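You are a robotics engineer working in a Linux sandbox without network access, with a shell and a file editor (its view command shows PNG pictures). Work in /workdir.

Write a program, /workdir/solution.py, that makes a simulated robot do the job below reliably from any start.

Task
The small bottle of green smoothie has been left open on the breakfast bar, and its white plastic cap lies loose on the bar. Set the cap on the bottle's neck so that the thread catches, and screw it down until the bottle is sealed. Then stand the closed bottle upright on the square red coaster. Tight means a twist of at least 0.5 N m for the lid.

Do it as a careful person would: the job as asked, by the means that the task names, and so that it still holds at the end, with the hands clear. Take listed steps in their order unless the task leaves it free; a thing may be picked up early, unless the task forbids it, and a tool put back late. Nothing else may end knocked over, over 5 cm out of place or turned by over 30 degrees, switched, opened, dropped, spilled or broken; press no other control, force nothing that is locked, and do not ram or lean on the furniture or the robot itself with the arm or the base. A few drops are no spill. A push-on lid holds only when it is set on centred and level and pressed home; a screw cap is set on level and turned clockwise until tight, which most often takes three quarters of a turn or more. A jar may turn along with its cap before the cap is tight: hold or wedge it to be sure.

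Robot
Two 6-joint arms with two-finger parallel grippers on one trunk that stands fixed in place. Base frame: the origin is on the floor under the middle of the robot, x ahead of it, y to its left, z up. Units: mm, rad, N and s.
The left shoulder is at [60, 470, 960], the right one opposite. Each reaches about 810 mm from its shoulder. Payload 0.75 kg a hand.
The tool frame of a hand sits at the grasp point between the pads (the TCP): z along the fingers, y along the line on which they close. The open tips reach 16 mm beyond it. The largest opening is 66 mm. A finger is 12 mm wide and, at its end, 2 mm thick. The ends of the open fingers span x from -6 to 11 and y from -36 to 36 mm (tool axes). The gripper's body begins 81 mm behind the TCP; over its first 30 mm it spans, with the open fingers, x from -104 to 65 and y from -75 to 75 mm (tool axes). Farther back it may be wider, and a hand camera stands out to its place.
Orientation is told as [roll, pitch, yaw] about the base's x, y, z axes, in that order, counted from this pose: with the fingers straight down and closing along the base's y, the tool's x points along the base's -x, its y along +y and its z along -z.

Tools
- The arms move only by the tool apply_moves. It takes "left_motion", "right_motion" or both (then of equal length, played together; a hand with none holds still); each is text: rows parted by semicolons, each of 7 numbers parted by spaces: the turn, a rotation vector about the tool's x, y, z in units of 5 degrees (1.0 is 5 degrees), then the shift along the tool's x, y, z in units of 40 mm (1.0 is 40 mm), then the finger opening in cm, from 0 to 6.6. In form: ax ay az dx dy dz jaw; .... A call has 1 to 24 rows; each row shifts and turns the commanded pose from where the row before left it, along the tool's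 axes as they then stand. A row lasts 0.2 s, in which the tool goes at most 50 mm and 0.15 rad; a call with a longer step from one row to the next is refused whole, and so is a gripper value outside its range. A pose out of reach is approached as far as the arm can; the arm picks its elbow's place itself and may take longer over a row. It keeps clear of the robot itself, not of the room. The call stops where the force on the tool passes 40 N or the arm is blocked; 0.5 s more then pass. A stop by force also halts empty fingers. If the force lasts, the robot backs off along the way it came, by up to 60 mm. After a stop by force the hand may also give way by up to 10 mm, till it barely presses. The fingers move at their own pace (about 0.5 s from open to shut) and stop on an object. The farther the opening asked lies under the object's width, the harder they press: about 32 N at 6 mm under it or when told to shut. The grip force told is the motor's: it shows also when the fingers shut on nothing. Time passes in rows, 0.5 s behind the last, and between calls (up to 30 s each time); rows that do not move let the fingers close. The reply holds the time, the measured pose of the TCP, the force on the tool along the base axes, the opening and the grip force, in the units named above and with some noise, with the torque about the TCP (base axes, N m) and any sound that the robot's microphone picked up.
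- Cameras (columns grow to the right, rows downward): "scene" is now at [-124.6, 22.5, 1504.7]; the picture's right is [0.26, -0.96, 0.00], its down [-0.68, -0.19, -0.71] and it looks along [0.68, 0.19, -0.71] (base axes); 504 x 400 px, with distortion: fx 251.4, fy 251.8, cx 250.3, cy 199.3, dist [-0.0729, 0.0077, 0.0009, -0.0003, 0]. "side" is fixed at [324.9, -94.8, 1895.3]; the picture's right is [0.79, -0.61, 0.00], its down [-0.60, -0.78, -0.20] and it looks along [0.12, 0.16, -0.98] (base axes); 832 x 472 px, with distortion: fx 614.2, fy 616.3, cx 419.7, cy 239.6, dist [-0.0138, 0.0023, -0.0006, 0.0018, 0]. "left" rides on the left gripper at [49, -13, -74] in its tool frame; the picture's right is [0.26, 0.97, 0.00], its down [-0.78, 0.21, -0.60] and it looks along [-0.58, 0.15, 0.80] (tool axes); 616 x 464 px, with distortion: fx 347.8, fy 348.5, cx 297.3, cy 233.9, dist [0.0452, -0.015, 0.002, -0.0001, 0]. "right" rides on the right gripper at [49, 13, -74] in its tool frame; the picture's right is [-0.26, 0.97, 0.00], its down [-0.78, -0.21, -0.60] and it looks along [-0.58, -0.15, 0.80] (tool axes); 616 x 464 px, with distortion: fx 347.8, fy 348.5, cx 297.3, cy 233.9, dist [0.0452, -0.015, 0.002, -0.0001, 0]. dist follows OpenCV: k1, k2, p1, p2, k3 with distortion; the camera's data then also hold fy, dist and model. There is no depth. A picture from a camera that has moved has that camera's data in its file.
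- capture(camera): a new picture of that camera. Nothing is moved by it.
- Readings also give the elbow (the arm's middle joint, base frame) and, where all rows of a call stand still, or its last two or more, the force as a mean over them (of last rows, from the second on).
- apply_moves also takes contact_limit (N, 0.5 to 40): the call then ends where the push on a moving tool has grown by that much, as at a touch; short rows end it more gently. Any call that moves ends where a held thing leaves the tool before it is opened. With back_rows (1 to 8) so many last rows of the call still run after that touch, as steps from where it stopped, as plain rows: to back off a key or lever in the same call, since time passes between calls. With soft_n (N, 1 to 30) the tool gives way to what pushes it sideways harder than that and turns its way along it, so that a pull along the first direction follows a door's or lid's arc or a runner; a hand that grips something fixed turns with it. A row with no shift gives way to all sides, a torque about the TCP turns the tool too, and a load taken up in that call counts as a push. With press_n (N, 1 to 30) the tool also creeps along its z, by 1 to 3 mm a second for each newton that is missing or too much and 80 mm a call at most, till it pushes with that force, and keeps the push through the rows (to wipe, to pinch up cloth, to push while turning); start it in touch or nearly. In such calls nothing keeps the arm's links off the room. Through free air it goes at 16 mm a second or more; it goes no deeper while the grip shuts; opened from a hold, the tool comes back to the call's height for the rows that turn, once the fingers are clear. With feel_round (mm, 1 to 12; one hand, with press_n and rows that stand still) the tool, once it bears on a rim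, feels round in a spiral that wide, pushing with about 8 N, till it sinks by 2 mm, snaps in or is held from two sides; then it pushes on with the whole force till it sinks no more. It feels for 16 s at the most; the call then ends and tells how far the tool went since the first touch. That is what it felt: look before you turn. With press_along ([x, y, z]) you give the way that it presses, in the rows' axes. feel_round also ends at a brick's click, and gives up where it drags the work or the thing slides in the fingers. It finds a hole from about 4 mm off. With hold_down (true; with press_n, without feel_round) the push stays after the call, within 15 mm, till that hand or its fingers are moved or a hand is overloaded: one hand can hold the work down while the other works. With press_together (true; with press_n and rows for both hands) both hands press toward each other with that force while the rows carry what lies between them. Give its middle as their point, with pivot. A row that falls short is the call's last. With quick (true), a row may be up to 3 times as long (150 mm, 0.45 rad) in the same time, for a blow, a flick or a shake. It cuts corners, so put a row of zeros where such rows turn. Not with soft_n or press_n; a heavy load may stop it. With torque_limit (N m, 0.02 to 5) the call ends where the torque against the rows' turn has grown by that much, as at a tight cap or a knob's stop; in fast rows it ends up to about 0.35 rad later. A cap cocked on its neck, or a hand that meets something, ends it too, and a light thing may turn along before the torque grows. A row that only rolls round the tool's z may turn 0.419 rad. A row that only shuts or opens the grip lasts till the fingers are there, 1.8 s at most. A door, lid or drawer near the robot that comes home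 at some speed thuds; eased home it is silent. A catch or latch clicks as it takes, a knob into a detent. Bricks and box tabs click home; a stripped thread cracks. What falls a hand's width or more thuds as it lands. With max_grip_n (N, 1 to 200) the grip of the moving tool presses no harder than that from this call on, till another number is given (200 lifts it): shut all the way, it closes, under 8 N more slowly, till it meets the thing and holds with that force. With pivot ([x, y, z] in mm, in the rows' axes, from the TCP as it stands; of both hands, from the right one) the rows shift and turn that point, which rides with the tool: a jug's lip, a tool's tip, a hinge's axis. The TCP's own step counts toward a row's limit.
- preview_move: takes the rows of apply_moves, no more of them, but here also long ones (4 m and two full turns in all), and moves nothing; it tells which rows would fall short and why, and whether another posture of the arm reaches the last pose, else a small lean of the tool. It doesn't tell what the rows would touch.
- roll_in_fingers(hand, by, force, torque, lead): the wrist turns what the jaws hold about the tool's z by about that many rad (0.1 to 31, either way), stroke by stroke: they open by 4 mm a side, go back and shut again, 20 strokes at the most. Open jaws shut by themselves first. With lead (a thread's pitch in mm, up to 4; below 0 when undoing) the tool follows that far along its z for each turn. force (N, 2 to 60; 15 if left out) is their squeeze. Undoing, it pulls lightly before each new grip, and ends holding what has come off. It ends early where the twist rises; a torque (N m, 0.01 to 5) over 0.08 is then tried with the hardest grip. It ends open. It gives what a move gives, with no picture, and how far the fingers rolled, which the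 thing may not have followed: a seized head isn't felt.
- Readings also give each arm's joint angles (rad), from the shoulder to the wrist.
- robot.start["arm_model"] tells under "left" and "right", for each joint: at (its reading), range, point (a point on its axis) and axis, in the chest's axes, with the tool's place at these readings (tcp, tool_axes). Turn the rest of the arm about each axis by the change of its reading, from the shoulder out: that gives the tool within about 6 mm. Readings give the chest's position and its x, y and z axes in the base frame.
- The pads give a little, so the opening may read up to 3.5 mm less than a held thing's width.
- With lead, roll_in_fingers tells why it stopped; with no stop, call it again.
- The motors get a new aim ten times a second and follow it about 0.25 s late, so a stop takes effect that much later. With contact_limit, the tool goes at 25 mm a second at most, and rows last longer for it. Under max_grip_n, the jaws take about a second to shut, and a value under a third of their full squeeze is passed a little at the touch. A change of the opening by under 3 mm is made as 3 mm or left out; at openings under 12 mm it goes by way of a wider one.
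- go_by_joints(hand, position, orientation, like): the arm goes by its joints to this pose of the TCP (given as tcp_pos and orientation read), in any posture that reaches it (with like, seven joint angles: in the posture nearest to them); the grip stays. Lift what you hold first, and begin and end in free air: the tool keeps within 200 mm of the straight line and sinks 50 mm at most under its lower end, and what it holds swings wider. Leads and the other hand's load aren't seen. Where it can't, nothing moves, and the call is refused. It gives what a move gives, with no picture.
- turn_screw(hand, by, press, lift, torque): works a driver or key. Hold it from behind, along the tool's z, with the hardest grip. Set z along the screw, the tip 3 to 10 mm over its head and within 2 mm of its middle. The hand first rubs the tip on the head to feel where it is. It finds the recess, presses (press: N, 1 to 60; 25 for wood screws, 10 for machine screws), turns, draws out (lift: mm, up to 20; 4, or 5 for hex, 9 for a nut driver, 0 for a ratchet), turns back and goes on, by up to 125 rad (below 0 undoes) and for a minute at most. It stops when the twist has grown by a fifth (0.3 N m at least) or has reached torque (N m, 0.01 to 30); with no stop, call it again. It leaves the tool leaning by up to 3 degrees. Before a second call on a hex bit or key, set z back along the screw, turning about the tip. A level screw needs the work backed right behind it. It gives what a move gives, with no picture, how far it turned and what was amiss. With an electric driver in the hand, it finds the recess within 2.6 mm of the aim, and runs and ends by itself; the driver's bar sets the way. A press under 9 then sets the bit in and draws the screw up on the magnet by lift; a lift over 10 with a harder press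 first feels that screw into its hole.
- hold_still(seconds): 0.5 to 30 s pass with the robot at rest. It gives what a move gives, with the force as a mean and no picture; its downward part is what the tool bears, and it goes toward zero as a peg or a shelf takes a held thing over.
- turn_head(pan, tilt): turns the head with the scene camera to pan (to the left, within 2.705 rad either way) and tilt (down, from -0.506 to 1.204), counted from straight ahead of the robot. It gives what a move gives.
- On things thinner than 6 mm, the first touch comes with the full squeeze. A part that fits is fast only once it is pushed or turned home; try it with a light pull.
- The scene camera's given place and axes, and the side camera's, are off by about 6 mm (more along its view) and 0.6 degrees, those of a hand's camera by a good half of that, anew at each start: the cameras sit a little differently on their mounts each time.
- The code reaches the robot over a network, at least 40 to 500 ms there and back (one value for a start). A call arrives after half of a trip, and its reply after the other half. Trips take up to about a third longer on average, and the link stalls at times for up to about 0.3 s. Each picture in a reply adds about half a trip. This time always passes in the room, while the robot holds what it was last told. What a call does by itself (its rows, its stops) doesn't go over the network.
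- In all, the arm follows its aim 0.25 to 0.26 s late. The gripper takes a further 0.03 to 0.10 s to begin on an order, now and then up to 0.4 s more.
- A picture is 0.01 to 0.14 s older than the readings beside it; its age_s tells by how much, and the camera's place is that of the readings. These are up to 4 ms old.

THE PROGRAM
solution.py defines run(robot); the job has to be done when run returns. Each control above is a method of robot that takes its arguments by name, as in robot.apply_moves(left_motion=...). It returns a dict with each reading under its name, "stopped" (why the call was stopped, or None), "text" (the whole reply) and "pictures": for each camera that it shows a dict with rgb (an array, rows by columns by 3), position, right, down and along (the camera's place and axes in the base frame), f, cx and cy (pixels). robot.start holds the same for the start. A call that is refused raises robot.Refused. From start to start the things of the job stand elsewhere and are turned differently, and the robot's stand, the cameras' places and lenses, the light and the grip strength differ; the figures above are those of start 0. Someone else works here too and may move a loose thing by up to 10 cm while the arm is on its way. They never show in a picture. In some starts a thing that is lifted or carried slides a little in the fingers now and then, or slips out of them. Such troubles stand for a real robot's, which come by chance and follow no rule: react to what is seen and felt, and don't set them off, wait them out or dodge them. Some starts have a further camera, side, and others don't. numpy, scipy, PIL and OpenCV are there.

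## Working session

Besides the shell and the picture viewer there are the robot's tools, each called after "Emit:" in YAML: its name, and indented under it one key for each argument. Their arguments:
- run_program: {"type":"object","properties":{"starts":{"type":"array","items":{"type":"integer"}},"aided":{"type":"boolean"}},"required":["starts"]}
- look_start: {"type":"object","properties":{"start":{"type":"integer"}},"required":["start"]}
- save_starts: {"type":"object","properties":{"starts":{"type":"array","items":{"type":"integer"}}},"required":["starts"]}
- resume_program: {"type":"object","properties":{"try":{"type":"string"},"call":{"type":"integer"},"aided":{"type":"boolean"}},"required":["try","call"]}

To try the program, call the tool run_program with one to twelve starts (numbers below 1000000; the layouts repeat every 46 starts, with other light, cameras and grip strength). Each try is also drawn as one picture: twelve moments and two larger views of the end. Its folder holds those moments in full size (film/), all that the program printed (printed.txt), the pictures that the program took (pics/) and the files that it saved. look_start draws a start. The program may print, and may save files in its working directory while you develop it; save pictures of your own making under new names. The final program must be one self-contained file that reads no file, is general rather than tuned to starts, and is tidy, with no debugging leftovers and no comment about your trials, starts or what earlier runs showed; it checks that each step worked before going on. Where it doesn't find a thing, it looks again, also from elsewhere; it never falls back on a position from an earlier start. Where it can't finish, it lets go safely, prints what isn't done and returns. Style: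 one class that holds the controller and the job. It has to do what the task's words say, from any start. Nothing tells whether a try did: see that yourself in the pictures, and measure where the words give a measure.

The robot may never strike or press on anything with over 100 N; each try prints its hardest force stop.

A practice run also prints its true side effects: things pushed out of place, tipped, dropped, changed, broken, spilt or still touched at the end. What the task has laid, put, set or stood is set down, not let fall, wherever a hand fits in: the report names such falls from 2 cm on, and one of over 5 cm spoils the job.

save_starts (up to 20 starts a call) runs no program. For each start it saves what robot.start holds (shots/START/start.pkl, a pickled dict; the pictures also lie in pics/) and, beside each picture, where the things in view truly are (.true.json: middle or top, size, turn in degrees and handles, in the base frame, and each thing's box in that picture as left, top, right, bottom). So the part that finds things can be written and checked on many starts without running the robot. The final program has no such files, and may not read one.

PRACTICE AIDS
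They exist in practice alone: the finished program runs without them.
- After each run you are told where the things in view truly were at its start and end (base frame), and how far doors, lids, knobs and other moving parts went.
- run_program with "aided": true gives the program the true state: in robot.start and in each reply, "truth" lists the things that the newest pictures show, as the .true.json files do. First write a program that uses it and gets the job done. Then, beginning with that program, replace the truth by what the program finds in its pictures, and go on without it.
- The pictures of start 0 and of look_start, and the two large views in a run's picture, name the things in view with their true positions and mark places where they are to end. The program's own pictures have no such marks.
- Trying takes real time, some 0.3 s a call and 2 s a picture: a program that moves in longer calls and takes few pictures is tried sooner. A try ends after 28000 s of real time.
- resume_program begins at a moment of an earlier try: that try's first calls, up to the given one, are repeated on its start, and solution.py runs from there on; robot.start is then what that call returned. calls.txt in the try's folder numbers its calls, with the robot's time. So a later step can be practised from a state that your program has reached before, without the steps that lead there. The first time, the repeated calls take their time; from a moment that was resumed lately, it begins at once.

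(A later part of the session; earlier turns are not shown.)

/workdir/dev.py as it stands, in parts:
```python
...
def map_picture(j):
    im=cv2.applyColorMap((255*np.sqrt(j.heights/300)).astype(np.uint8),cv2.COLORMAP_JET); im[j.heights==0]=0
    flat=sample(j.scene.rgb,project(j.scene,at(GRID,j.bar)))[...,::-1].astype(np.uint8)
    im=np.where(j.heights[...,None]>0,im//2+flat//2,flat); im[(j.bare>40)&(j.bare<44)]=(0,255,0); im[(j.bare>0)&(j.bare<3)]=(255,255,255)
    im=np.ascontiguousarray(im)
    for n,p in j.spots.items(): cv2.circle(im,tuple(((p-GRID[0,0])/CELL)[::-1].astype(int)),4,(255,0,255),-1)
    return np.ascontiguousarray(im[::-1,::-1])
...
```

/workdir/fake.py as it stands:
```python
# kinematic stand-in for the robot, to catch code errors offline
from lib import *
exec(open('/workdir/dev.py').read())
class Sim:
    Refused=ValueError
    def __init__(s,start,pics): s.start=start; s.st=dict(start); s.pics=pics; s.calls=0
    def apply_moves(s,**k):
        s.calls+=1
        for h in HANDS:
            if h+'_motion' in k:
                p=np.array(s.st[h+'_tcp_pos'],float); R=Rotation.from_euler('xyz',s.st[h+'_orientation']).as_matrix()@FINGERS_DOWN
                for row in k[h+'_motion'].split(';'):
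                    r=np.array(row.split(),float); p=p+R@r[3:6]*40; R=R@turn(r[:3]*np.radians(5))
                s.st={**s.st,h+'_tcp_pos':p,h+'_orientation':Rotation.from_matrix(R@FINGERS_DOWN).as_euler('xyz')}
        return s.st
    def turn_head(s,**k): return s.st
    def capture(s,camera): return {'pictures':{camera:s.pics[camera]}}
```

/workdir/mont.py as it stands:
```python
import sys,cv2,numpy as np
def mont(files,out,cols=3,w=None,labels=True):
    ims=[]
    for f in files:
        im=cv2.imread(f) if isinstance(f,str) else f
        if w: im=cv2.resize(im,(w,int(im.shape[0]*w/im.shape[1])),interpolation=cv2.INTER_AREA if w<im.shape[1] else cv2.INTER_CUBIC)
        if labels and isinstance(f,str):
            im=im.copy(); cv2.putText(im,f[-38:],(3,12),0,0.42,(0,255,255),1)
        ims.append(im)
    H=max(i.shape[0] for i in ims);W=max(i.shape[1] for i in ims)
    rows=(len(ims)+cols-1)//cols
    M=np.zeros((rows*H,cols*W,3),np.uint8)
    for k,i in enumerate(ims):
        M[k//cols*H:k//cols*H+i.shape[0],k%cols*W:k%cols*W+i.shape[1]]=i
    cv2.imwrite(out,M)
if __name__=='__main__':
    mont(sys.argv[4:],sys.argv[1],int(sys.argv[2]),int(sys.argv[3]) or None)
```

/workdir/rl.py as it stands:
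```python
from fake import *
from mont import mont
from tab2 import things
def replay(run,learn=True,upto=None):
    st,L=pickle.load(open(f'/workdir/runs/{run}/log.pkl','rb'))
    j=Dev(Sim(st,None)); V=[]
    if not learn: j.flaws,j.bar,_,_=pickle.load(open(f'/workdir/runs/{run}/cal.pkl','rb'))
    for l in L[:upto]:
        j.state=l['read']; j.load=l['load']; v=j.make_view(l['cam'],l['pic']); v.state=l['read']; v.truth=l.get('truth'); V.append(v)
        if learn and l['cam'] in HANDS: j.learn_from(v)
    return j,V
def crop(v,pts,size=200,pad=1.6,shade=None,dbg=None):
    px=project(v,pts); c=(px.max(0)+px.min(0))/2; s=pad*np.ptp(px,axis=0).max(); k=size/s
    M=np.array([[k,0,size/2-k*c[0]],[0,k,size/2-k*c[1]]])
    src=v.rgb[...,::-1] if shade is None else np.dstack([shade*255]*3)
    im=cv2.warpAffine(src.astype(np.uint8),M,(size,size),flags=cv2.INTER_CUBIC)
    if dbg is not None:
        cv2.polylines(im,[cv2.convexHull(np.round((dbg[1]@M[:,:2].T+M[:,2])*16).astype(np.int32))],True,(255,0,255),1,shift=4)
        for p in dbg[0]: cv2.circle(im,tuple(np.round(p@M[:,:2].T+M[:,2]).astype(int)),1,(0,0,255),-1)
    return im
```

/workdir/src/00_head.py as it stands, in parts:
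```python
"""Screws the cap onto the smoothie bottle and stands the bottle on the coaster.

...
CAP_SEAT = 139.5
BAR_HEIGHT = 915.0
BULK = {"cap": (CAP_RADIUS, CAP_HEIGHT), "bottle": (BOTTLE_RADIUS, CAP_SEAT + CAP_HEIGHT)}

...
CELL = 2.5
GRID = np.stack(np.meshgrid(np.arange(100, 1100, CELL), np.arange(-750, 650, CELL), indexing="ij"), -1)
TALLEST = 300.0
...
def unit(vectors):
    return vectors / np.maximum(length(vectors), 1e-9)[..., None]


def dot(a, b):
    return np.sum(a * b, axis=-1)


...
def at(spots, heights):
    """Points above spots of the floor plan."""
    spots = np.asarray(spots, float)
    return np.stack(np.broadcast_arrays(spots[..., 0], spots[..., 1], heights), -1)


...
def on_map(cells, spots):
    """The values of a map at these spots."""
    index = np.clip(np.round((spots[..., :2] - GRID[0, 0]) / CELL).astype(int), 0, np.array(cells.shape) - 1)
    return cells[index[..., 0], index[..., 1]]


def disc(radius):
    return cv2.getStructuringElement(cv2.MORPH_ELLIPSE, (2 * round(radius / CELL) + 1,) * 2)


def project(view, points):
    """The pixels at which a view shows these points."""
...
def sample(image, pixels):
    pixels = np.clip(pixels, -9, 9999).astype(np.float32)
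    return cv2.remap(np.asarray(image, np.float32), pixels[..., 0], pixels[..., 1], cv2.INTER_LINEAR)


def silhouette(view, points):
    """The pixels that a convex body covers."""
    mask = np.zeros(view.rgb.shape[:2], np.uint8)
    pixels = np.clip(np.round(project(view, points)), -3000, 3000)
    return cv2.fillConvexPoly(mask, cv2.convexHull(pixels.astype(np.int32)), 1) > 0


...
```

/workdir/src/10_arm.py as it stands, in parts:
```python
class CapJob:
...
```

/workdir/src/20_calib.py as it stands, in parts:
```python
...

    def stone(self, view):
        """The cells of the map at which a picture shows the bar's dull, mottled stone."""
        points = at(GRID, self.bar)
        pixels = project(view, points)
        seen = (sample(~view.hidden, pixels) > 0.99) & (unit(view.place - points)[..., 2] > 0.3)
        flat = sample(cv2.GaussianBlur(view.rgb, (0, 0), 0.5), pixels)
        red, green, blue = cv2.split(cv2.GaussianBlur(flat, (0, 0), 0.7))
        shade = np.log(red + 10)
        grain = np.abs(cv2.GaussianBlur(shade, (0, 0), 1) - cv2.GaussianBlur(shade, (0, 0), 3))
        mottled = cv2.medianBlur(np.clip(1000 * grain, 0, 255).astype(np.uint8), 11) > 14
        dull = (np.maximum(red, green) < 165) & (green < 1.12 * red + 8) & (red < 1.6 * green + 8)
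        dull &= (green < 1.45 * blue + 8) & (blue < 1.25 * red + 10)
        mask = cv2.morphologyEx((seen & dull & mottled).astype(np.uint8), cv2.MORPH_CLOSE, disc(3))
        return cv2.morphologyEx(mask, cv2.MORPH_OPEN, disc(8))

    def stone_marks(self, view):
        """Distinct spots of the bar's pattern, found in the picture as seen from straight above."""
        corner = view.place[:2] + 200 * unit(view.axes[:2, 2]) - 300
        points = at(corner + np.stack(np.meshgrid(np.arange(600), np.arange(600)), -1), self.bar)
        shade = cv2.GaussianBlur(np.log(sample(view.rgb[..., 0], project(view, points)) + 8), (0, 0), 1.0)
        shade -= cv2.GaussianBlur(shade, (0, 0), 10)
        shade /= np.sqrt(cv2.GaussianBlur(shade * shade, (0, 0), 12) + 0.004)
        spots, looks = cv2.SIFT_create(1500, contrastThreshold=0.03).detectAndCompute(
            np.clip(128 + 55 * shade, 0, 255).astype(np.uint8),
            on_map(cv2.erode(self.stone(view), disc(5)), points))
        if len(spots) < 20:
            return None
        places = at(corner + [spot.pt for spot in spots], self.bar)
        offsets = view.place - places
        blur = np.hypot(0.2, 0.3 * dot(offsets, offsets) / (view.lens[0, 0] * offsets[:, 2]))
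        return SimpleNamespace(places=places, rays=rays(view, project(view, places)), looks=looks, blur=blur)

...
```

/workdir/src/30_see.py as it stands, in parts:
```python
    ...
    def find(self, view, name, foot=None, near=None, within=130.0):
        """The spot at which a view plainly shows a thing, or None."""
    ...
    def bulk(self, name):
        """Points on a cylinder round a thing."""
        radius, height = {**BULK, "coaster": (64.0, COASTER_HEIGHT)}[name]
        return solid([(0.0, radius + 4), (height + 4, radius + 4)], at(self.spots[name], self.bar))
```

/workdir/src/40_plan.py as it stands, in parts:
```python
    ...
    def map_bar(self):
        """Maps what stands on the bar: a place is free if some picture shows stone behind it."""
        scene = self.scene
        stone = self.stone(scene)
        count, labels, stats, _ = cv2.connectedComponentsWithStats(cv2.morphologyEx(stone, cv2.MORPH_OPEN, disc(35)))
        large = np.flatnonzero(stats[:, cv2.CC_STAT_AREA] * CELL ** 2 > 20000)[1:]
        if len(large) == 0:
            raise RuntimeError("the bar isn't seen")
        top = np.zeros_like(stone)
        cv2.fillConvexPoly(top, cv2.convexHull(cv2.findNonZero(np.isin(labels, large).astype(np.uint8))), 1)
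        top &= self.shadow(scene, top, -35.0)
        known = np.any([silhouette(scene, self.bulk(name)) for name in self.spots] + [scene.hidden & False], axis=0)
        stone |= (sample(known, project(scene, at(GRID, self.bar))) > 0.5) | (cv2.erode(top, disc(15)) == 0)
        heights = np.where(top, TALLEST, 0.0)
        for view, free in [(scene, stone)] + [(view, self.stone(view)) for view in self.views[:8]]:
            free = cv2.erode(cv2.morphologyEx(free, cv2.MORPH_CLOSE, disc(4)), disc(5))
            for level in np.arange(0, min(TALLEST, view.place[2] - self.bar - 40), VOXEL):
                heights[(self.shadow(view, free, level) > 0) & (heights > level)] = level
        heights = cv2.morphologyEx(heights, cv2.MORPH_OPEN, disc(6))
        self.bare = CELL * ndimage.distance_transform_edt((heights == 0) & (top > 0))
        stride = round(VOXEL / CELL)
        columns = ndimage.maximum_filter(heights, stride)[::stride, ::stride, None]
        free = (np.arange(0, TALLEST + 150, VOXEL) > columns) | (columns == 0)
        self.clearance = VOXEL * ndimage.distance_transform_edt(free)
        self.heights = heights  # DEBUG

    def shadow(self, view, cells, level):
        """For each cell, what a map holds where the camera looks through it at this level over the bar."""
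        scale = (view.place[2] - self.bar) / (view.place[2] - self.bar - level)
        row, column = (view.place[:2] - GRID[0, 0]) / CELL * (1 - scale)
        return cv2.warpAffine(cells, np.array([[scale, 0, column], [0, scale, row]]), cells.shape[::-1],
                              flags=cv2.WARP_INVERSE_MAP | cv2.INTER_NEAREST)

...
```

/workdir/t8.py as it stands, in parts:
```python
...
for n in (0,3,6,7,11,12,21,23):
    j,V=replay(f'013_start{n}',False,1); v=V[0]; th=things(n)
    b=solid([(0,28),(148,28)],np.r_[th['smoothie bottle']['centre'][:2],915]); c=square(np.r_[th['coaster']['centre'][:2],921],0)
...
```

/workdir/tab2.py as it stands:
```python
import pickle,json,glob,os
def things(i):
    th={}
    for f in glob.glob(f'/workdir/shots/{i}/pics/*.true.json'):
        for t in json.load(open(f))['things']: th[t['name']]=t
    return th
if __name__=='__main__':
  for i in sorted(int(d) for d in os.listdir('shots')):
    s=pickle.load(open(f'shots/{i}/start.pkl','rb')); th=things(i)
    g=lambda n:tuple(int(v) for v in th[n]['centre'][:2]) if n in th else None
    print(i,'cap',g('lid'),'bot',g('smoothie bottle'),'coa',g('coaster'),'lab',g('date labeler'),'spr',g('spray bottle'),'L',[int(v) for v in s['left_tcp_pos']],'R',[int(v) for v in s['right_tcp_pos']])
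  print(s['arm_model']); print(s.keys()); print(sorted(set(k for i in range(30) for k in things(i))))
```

View /workdir/tmp/m.png

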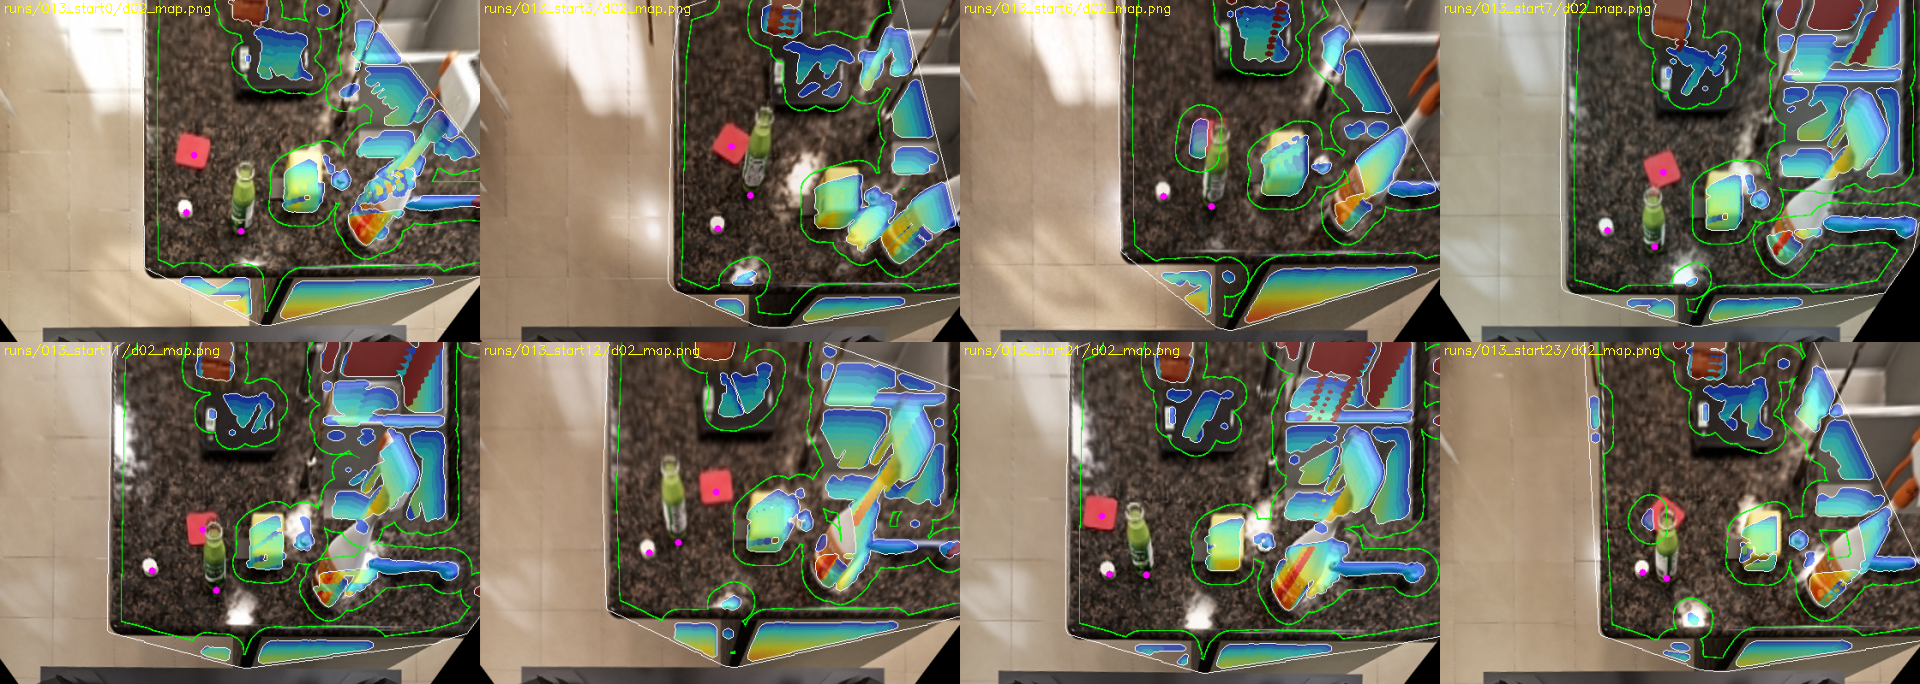

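View /workdir/tmp/m2.png

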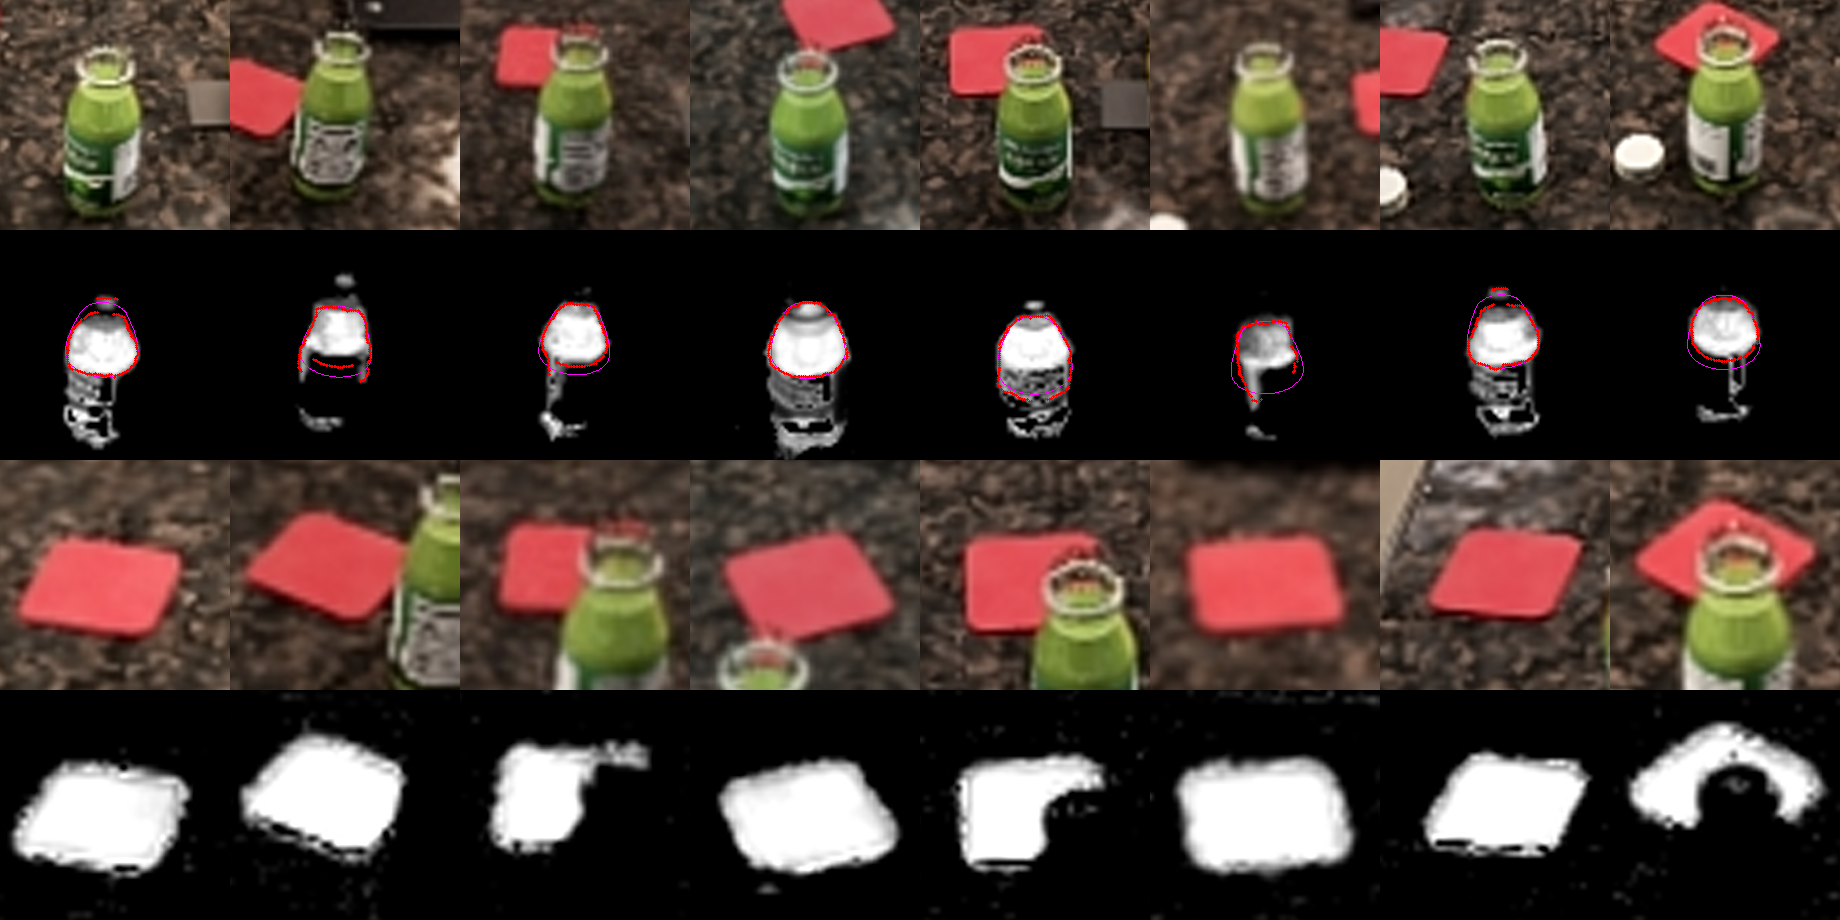

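```bash
cd /workdir; cat > t9.py <<'E'
from rl import *
def stone(self,view):
    points = at(GRID, self.bar)
    pixels = project(view, points)
    seen = (sample(~view.hidden, pixels) > 0.99) & (unit(view.place - points)[..., 2] > 0.35)
    flat = sample(cv2.GaussianBlur(view.rgb, (0, 0), 0.5), pixels)
    red, green, blue = cv2.split(cv2.GaussianBlur(flat, (0, 0), 0.7))
    dull = seen & (np.maximum(red, green) < 165) & (green < 1.12 * red + 8) & (red < 1.6 * green + 8)
    dull &= (green < 1.45 * blue + 8) & (blue < 1.25 * red + 10)
    shade = np.log(red + 10)
    grain = cv2.GaussianBlur(shade, (0, 0), 1) - cv2.GaussianBlur(shade, (0, 0), 3)
    w = cv2.erode(dull.astype(np.uint8), disc(5)).astype(np.float32)
    gy,gx=np.gradient(grain)
    B=lambda a:cv2.GaussianBlur(a*w,(0,0),4)/(cv2.GaussianBlur(w,(0,0),4)+0.1)
    a,b,c=B(gx*gx),B(gx*gy),B(gy*gy); small=np.sqrt(np.maximum((a+c)/2-np.hypot((a-c)/2,b),0))
    hue=np.log((red+10)/(blue+10)); hg=cv2.GaussianBlur(hue,(0,0),1)-cv2.GaussianBlur(hue,(0,0),3)
    cov=B(hg*grain)/np.sqrt(B(grain*grain)*B(hg*hg)+1e-8)
    mask=dull&(small>0.004)&(cov>0.4)
    mask = cv2.morphologyEx(mask.astype(np.uint8), cv2.MORPH_CLOSE, disc(3)); mask=cv2.morphologyEx(mask, cv2.MORPH_OPEN, disc(10))
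    return flat,seen,small*dull,cov*dull,mask
ims=[]
for n,k in ((7,0),(11,0),(23,0),(7,6),(11,6),(23,7)):
    j,V=replay(f'013_start{n}',False); v=V[k]; flat,seen,small,cov,mask=stone(j,v)
    f=flat[...,::-1].astype(np.uint8); o=f.copy(); o[j.stone(v)>0,1]=170; m=f.copy(); m[mask>0,1]=170
    g=lambda a:cv2.applyColorMap(np.clip(a*255,0,255).astype(np.uint8),cv2.COLORMAP_JET)
    ims+=[x[::-1,::-1][40:,100:] for x in (o,g(small/0.016),g(cov),m)]
mont(ims,'tmp/m.png',4,400)
E
python3 t9.py
```

```text
(no output)
```

View /workdir/tmp/m.png

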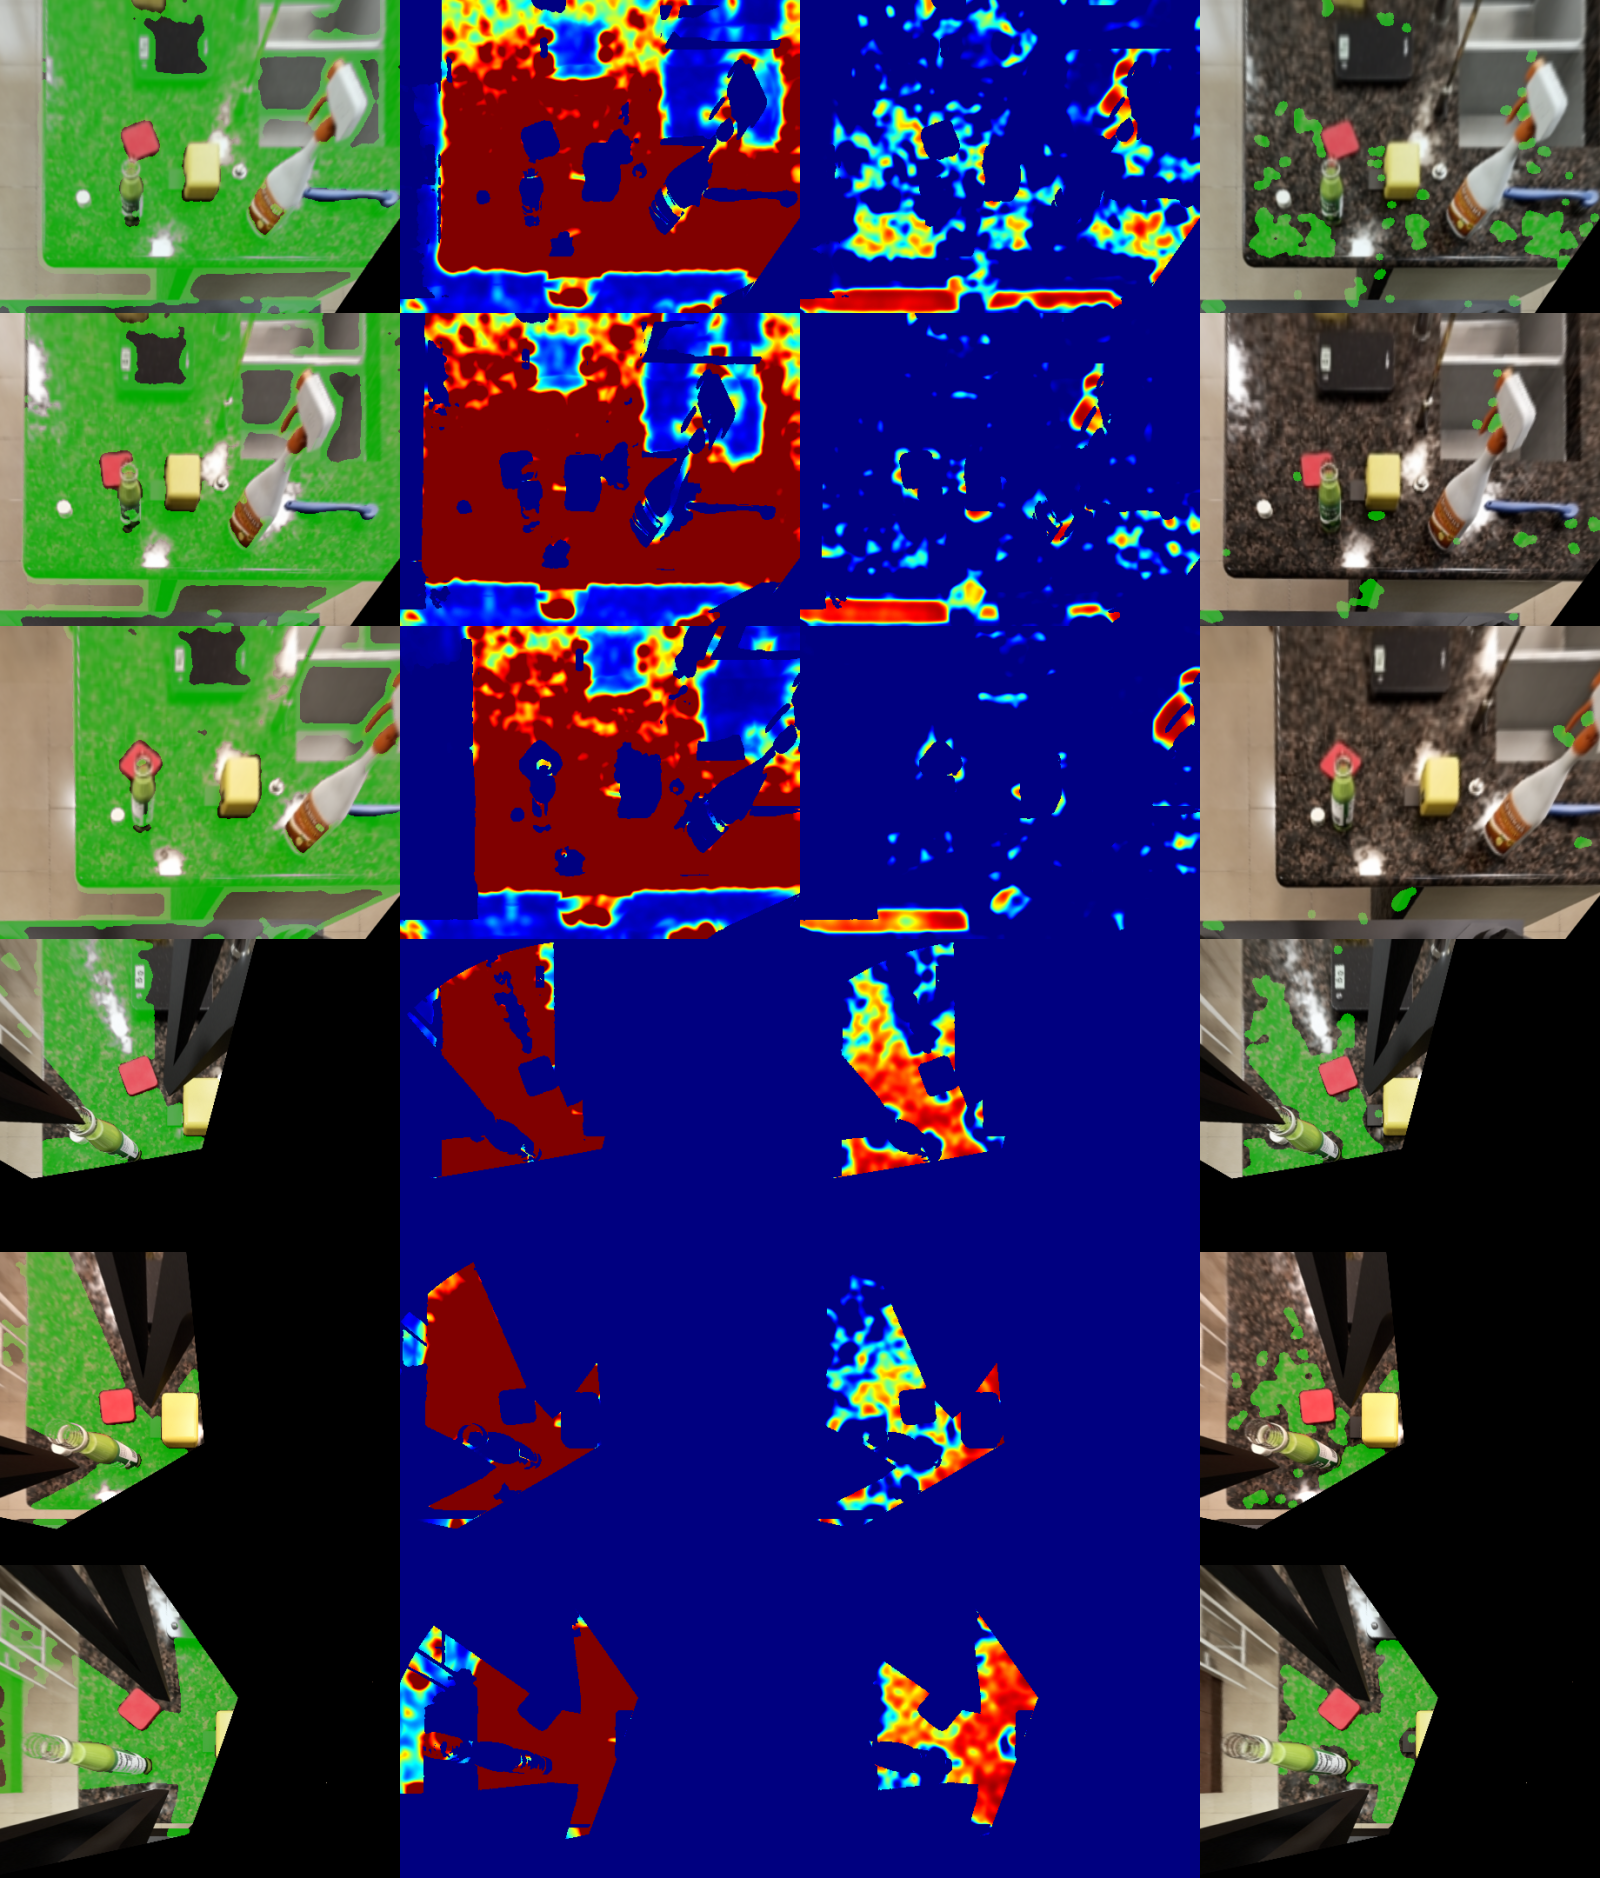

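```bash
cd /workdir; python3 - <<'E'
s=open('src/20_calib.py').read()
a=s.index('    def stone(self, view):'); b=s.index('    def stone_marks')
s=s[:a]+'''    def stone(self, view):
        """The cells of the map at which a picture shows the bar's dark, mottled stone."""
        points = at(GRID, self.bar)
        pixels = project(view, points)
        seen = (sample(~view.hidden, pixels) > 0.99) & (unit(view.place - points)[..., 2] > 0.33)
        flat = sample(cv2.GaussianBlur(view.rgb, (0, 0), 0.5), pixels)
        shade = np.log(flat[..., 0] + 10)
        across, along = np.gradient(cv2.GaussianBlur(shade, (0, 0), 0.8) - cv2.GaussianBlur(shade, (0, 0), 2.5))
        a, b, c = (cv2.GaussianBlur(part, (0, 0), 1.5) for part in (across ** 2, across * along, along ** 2))
        grain = np.sqrt(np.maximum((a + c) / 2 - np.hypot((a - c) / 2, b), 0))
        mottled = seen & (cv2.medianBlur(np.clip(1e4 * grain, 0, 255).astype(np.uint8), 9) > 60)
        colour = cv2.GaussianBlur(flat, (0, 0), 1.5) + 10
        dark = mottled & (colour.max(axis=2) < 150)
        if dark.sum() < 500:
            return np.zeros(dark.shape, np.uint8)
        tones = np.log(colour / np.median(colour[dark], axis=0))
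        mask = mottled & (tones.max(axis=2) < 0.52) & (np.ptp(tones, axis=2) < 0.24)
        return cv2.morphologyEx(cv2.morphologyEx(mask.astype(np.uint8), cv2.MORPH_CLOSE, disc(5)),
                                cv2.MORPH_OPEN, disc(12))

'''+s[b:]
open('src/20_calib.py','w').write(s)
s=open('src/40_plan.py').read()
a=s.index('        scene = self.scene\n'); b=s.index('        for view, free in')
s=s[:a]+'''        scene = self.scene
        stone = self.stone(scene)
        inland = self.inland(stone)
        known = np.any([np.zeros_like(scene.hidden)] + [silhouette(scene, self.bulk(name)) for name in self.spots], 0)
        stone |= (sample(known, project(scene, at(GRID, self.bar))) > 0.5) | (inland < 20)
        heights = np.where(inland > 0, TALLEST, 0.0)
'''+s[b:]
s=s.replace("            free = cv2.erode(cv2.morphologyEx(free, cv2.MORPH_CLOSE, disc(4)), disc(5))","            free = cv2.erode(free, disc(5))")
s=s.replace("self.bare = CELL * ndimage.distance_transform_edt((heights == 0) & (top > 0))","self.bare = np.minimum(CELL * ndimage.distance_transform_edt(heights == 0), inland)")
s=s.replace('''    def shadow(self''','''    def inland(self, stone):
        """For each cell, how far it lies inside the bar's near and left edges."""
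        count, labels = cv2.connectedComponents(stone)
        if count < 2:
            raise RuntimeError("the bar isn't seen")
        top = labels == 1 + np.argmax(np.bincount(labels.ravel())[1:])
        columns, rows = np.flatnonzero(top.any(axis=0)), np.flatnonzero(top.any(axis=1))
        depths = []
        for rim, inward in ((GRID[top.argmax(axis=0)[columns], columns], [1, 0]),
                            (GRID[rows, -1 - top[:, ::-1].argmax(axis=1)[rows]], [0, -1])):
            starts, ends = rim[self.random.integers(len(rim), size=(2, 300))]
            normals = unit((ends - starts)[:, ::-1] * [1, -1])
            normals *= np.sign(normals @ inward)[:, None]
            near = np.abs(dot(rim - starts[:, None], normals[:, None])) < 4
            best = np.argmax(near.sum(axis=1) * (normals @ inward > 0.8))
            # The rim of the top's slab looks like more of the top from outside.
            outside = max((starts[best] - self.scene.place[:2]) @ normals[best], 0)
            depths.append((GRID - starts[best]) @ normals[best] - outside * SLAB / (self.scene.place[2] - self.bar))
        return np.min(depths, axis=0)

    def shadow(self''')
open('src/40_plan.py','w').write(s)
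s=open('src/00_head.py').read()
s=s.replace("BAR_HEIGHT = 915.0\n","BAR_HEIGHT, SLAB = 915.0, 30.0\n")
open('src/00_head.py','w').write(s)
E
cat > t9.py <<'E'
from rl import *
ims=[];ims2=[]
for n in (0,3,6,7,11,12,21,23):
    j,V=replay(f'013_start{n}',False); v=V[0]; th=things(n)
    j.spots={k:np.array(th[m]['centre'][:2]) for k,m in {'cap':'lid','bottle':'smoothie bottle','coaster':'coaster'}.items()}
    v.place[:2]+=j.spots['cap']-j.find(v,'cap')
    f=sample(v.rgb,project(v,at(GRID,j.bar)))[...,::-1].astype(np.uint8); f[j.stone(v)>0,1]=150; ims.append(f[::-1,::-1][60:,100:])
    j.scene=v; j.views=V[1:9]; CapJob.map_bar(j); ims2.append(map_picture(j)[60:,100:])
    I=j.inland(j.stone(v)); c=j.spots['cap']; print(n,on_map(I,c-[120,0])-40,on_map(I,c+[0,65])-40)
mont(ims+ims2,'tmp/m.png',4)
E
python3 t9.py
```

```text
0 12.889206871512215 13.581915698438351
3 16.610801554994985 17.5
6 17.274336596488425 14.304269045277223
7 11.817213386757246 10.430291498981141
11 12.944951717988218 12.290141012388574
12 17.55605892649254 10.467095823551688
21 18.823642940849354 9.12242455001524
23 18.790178096066413 15.213988061854103
```

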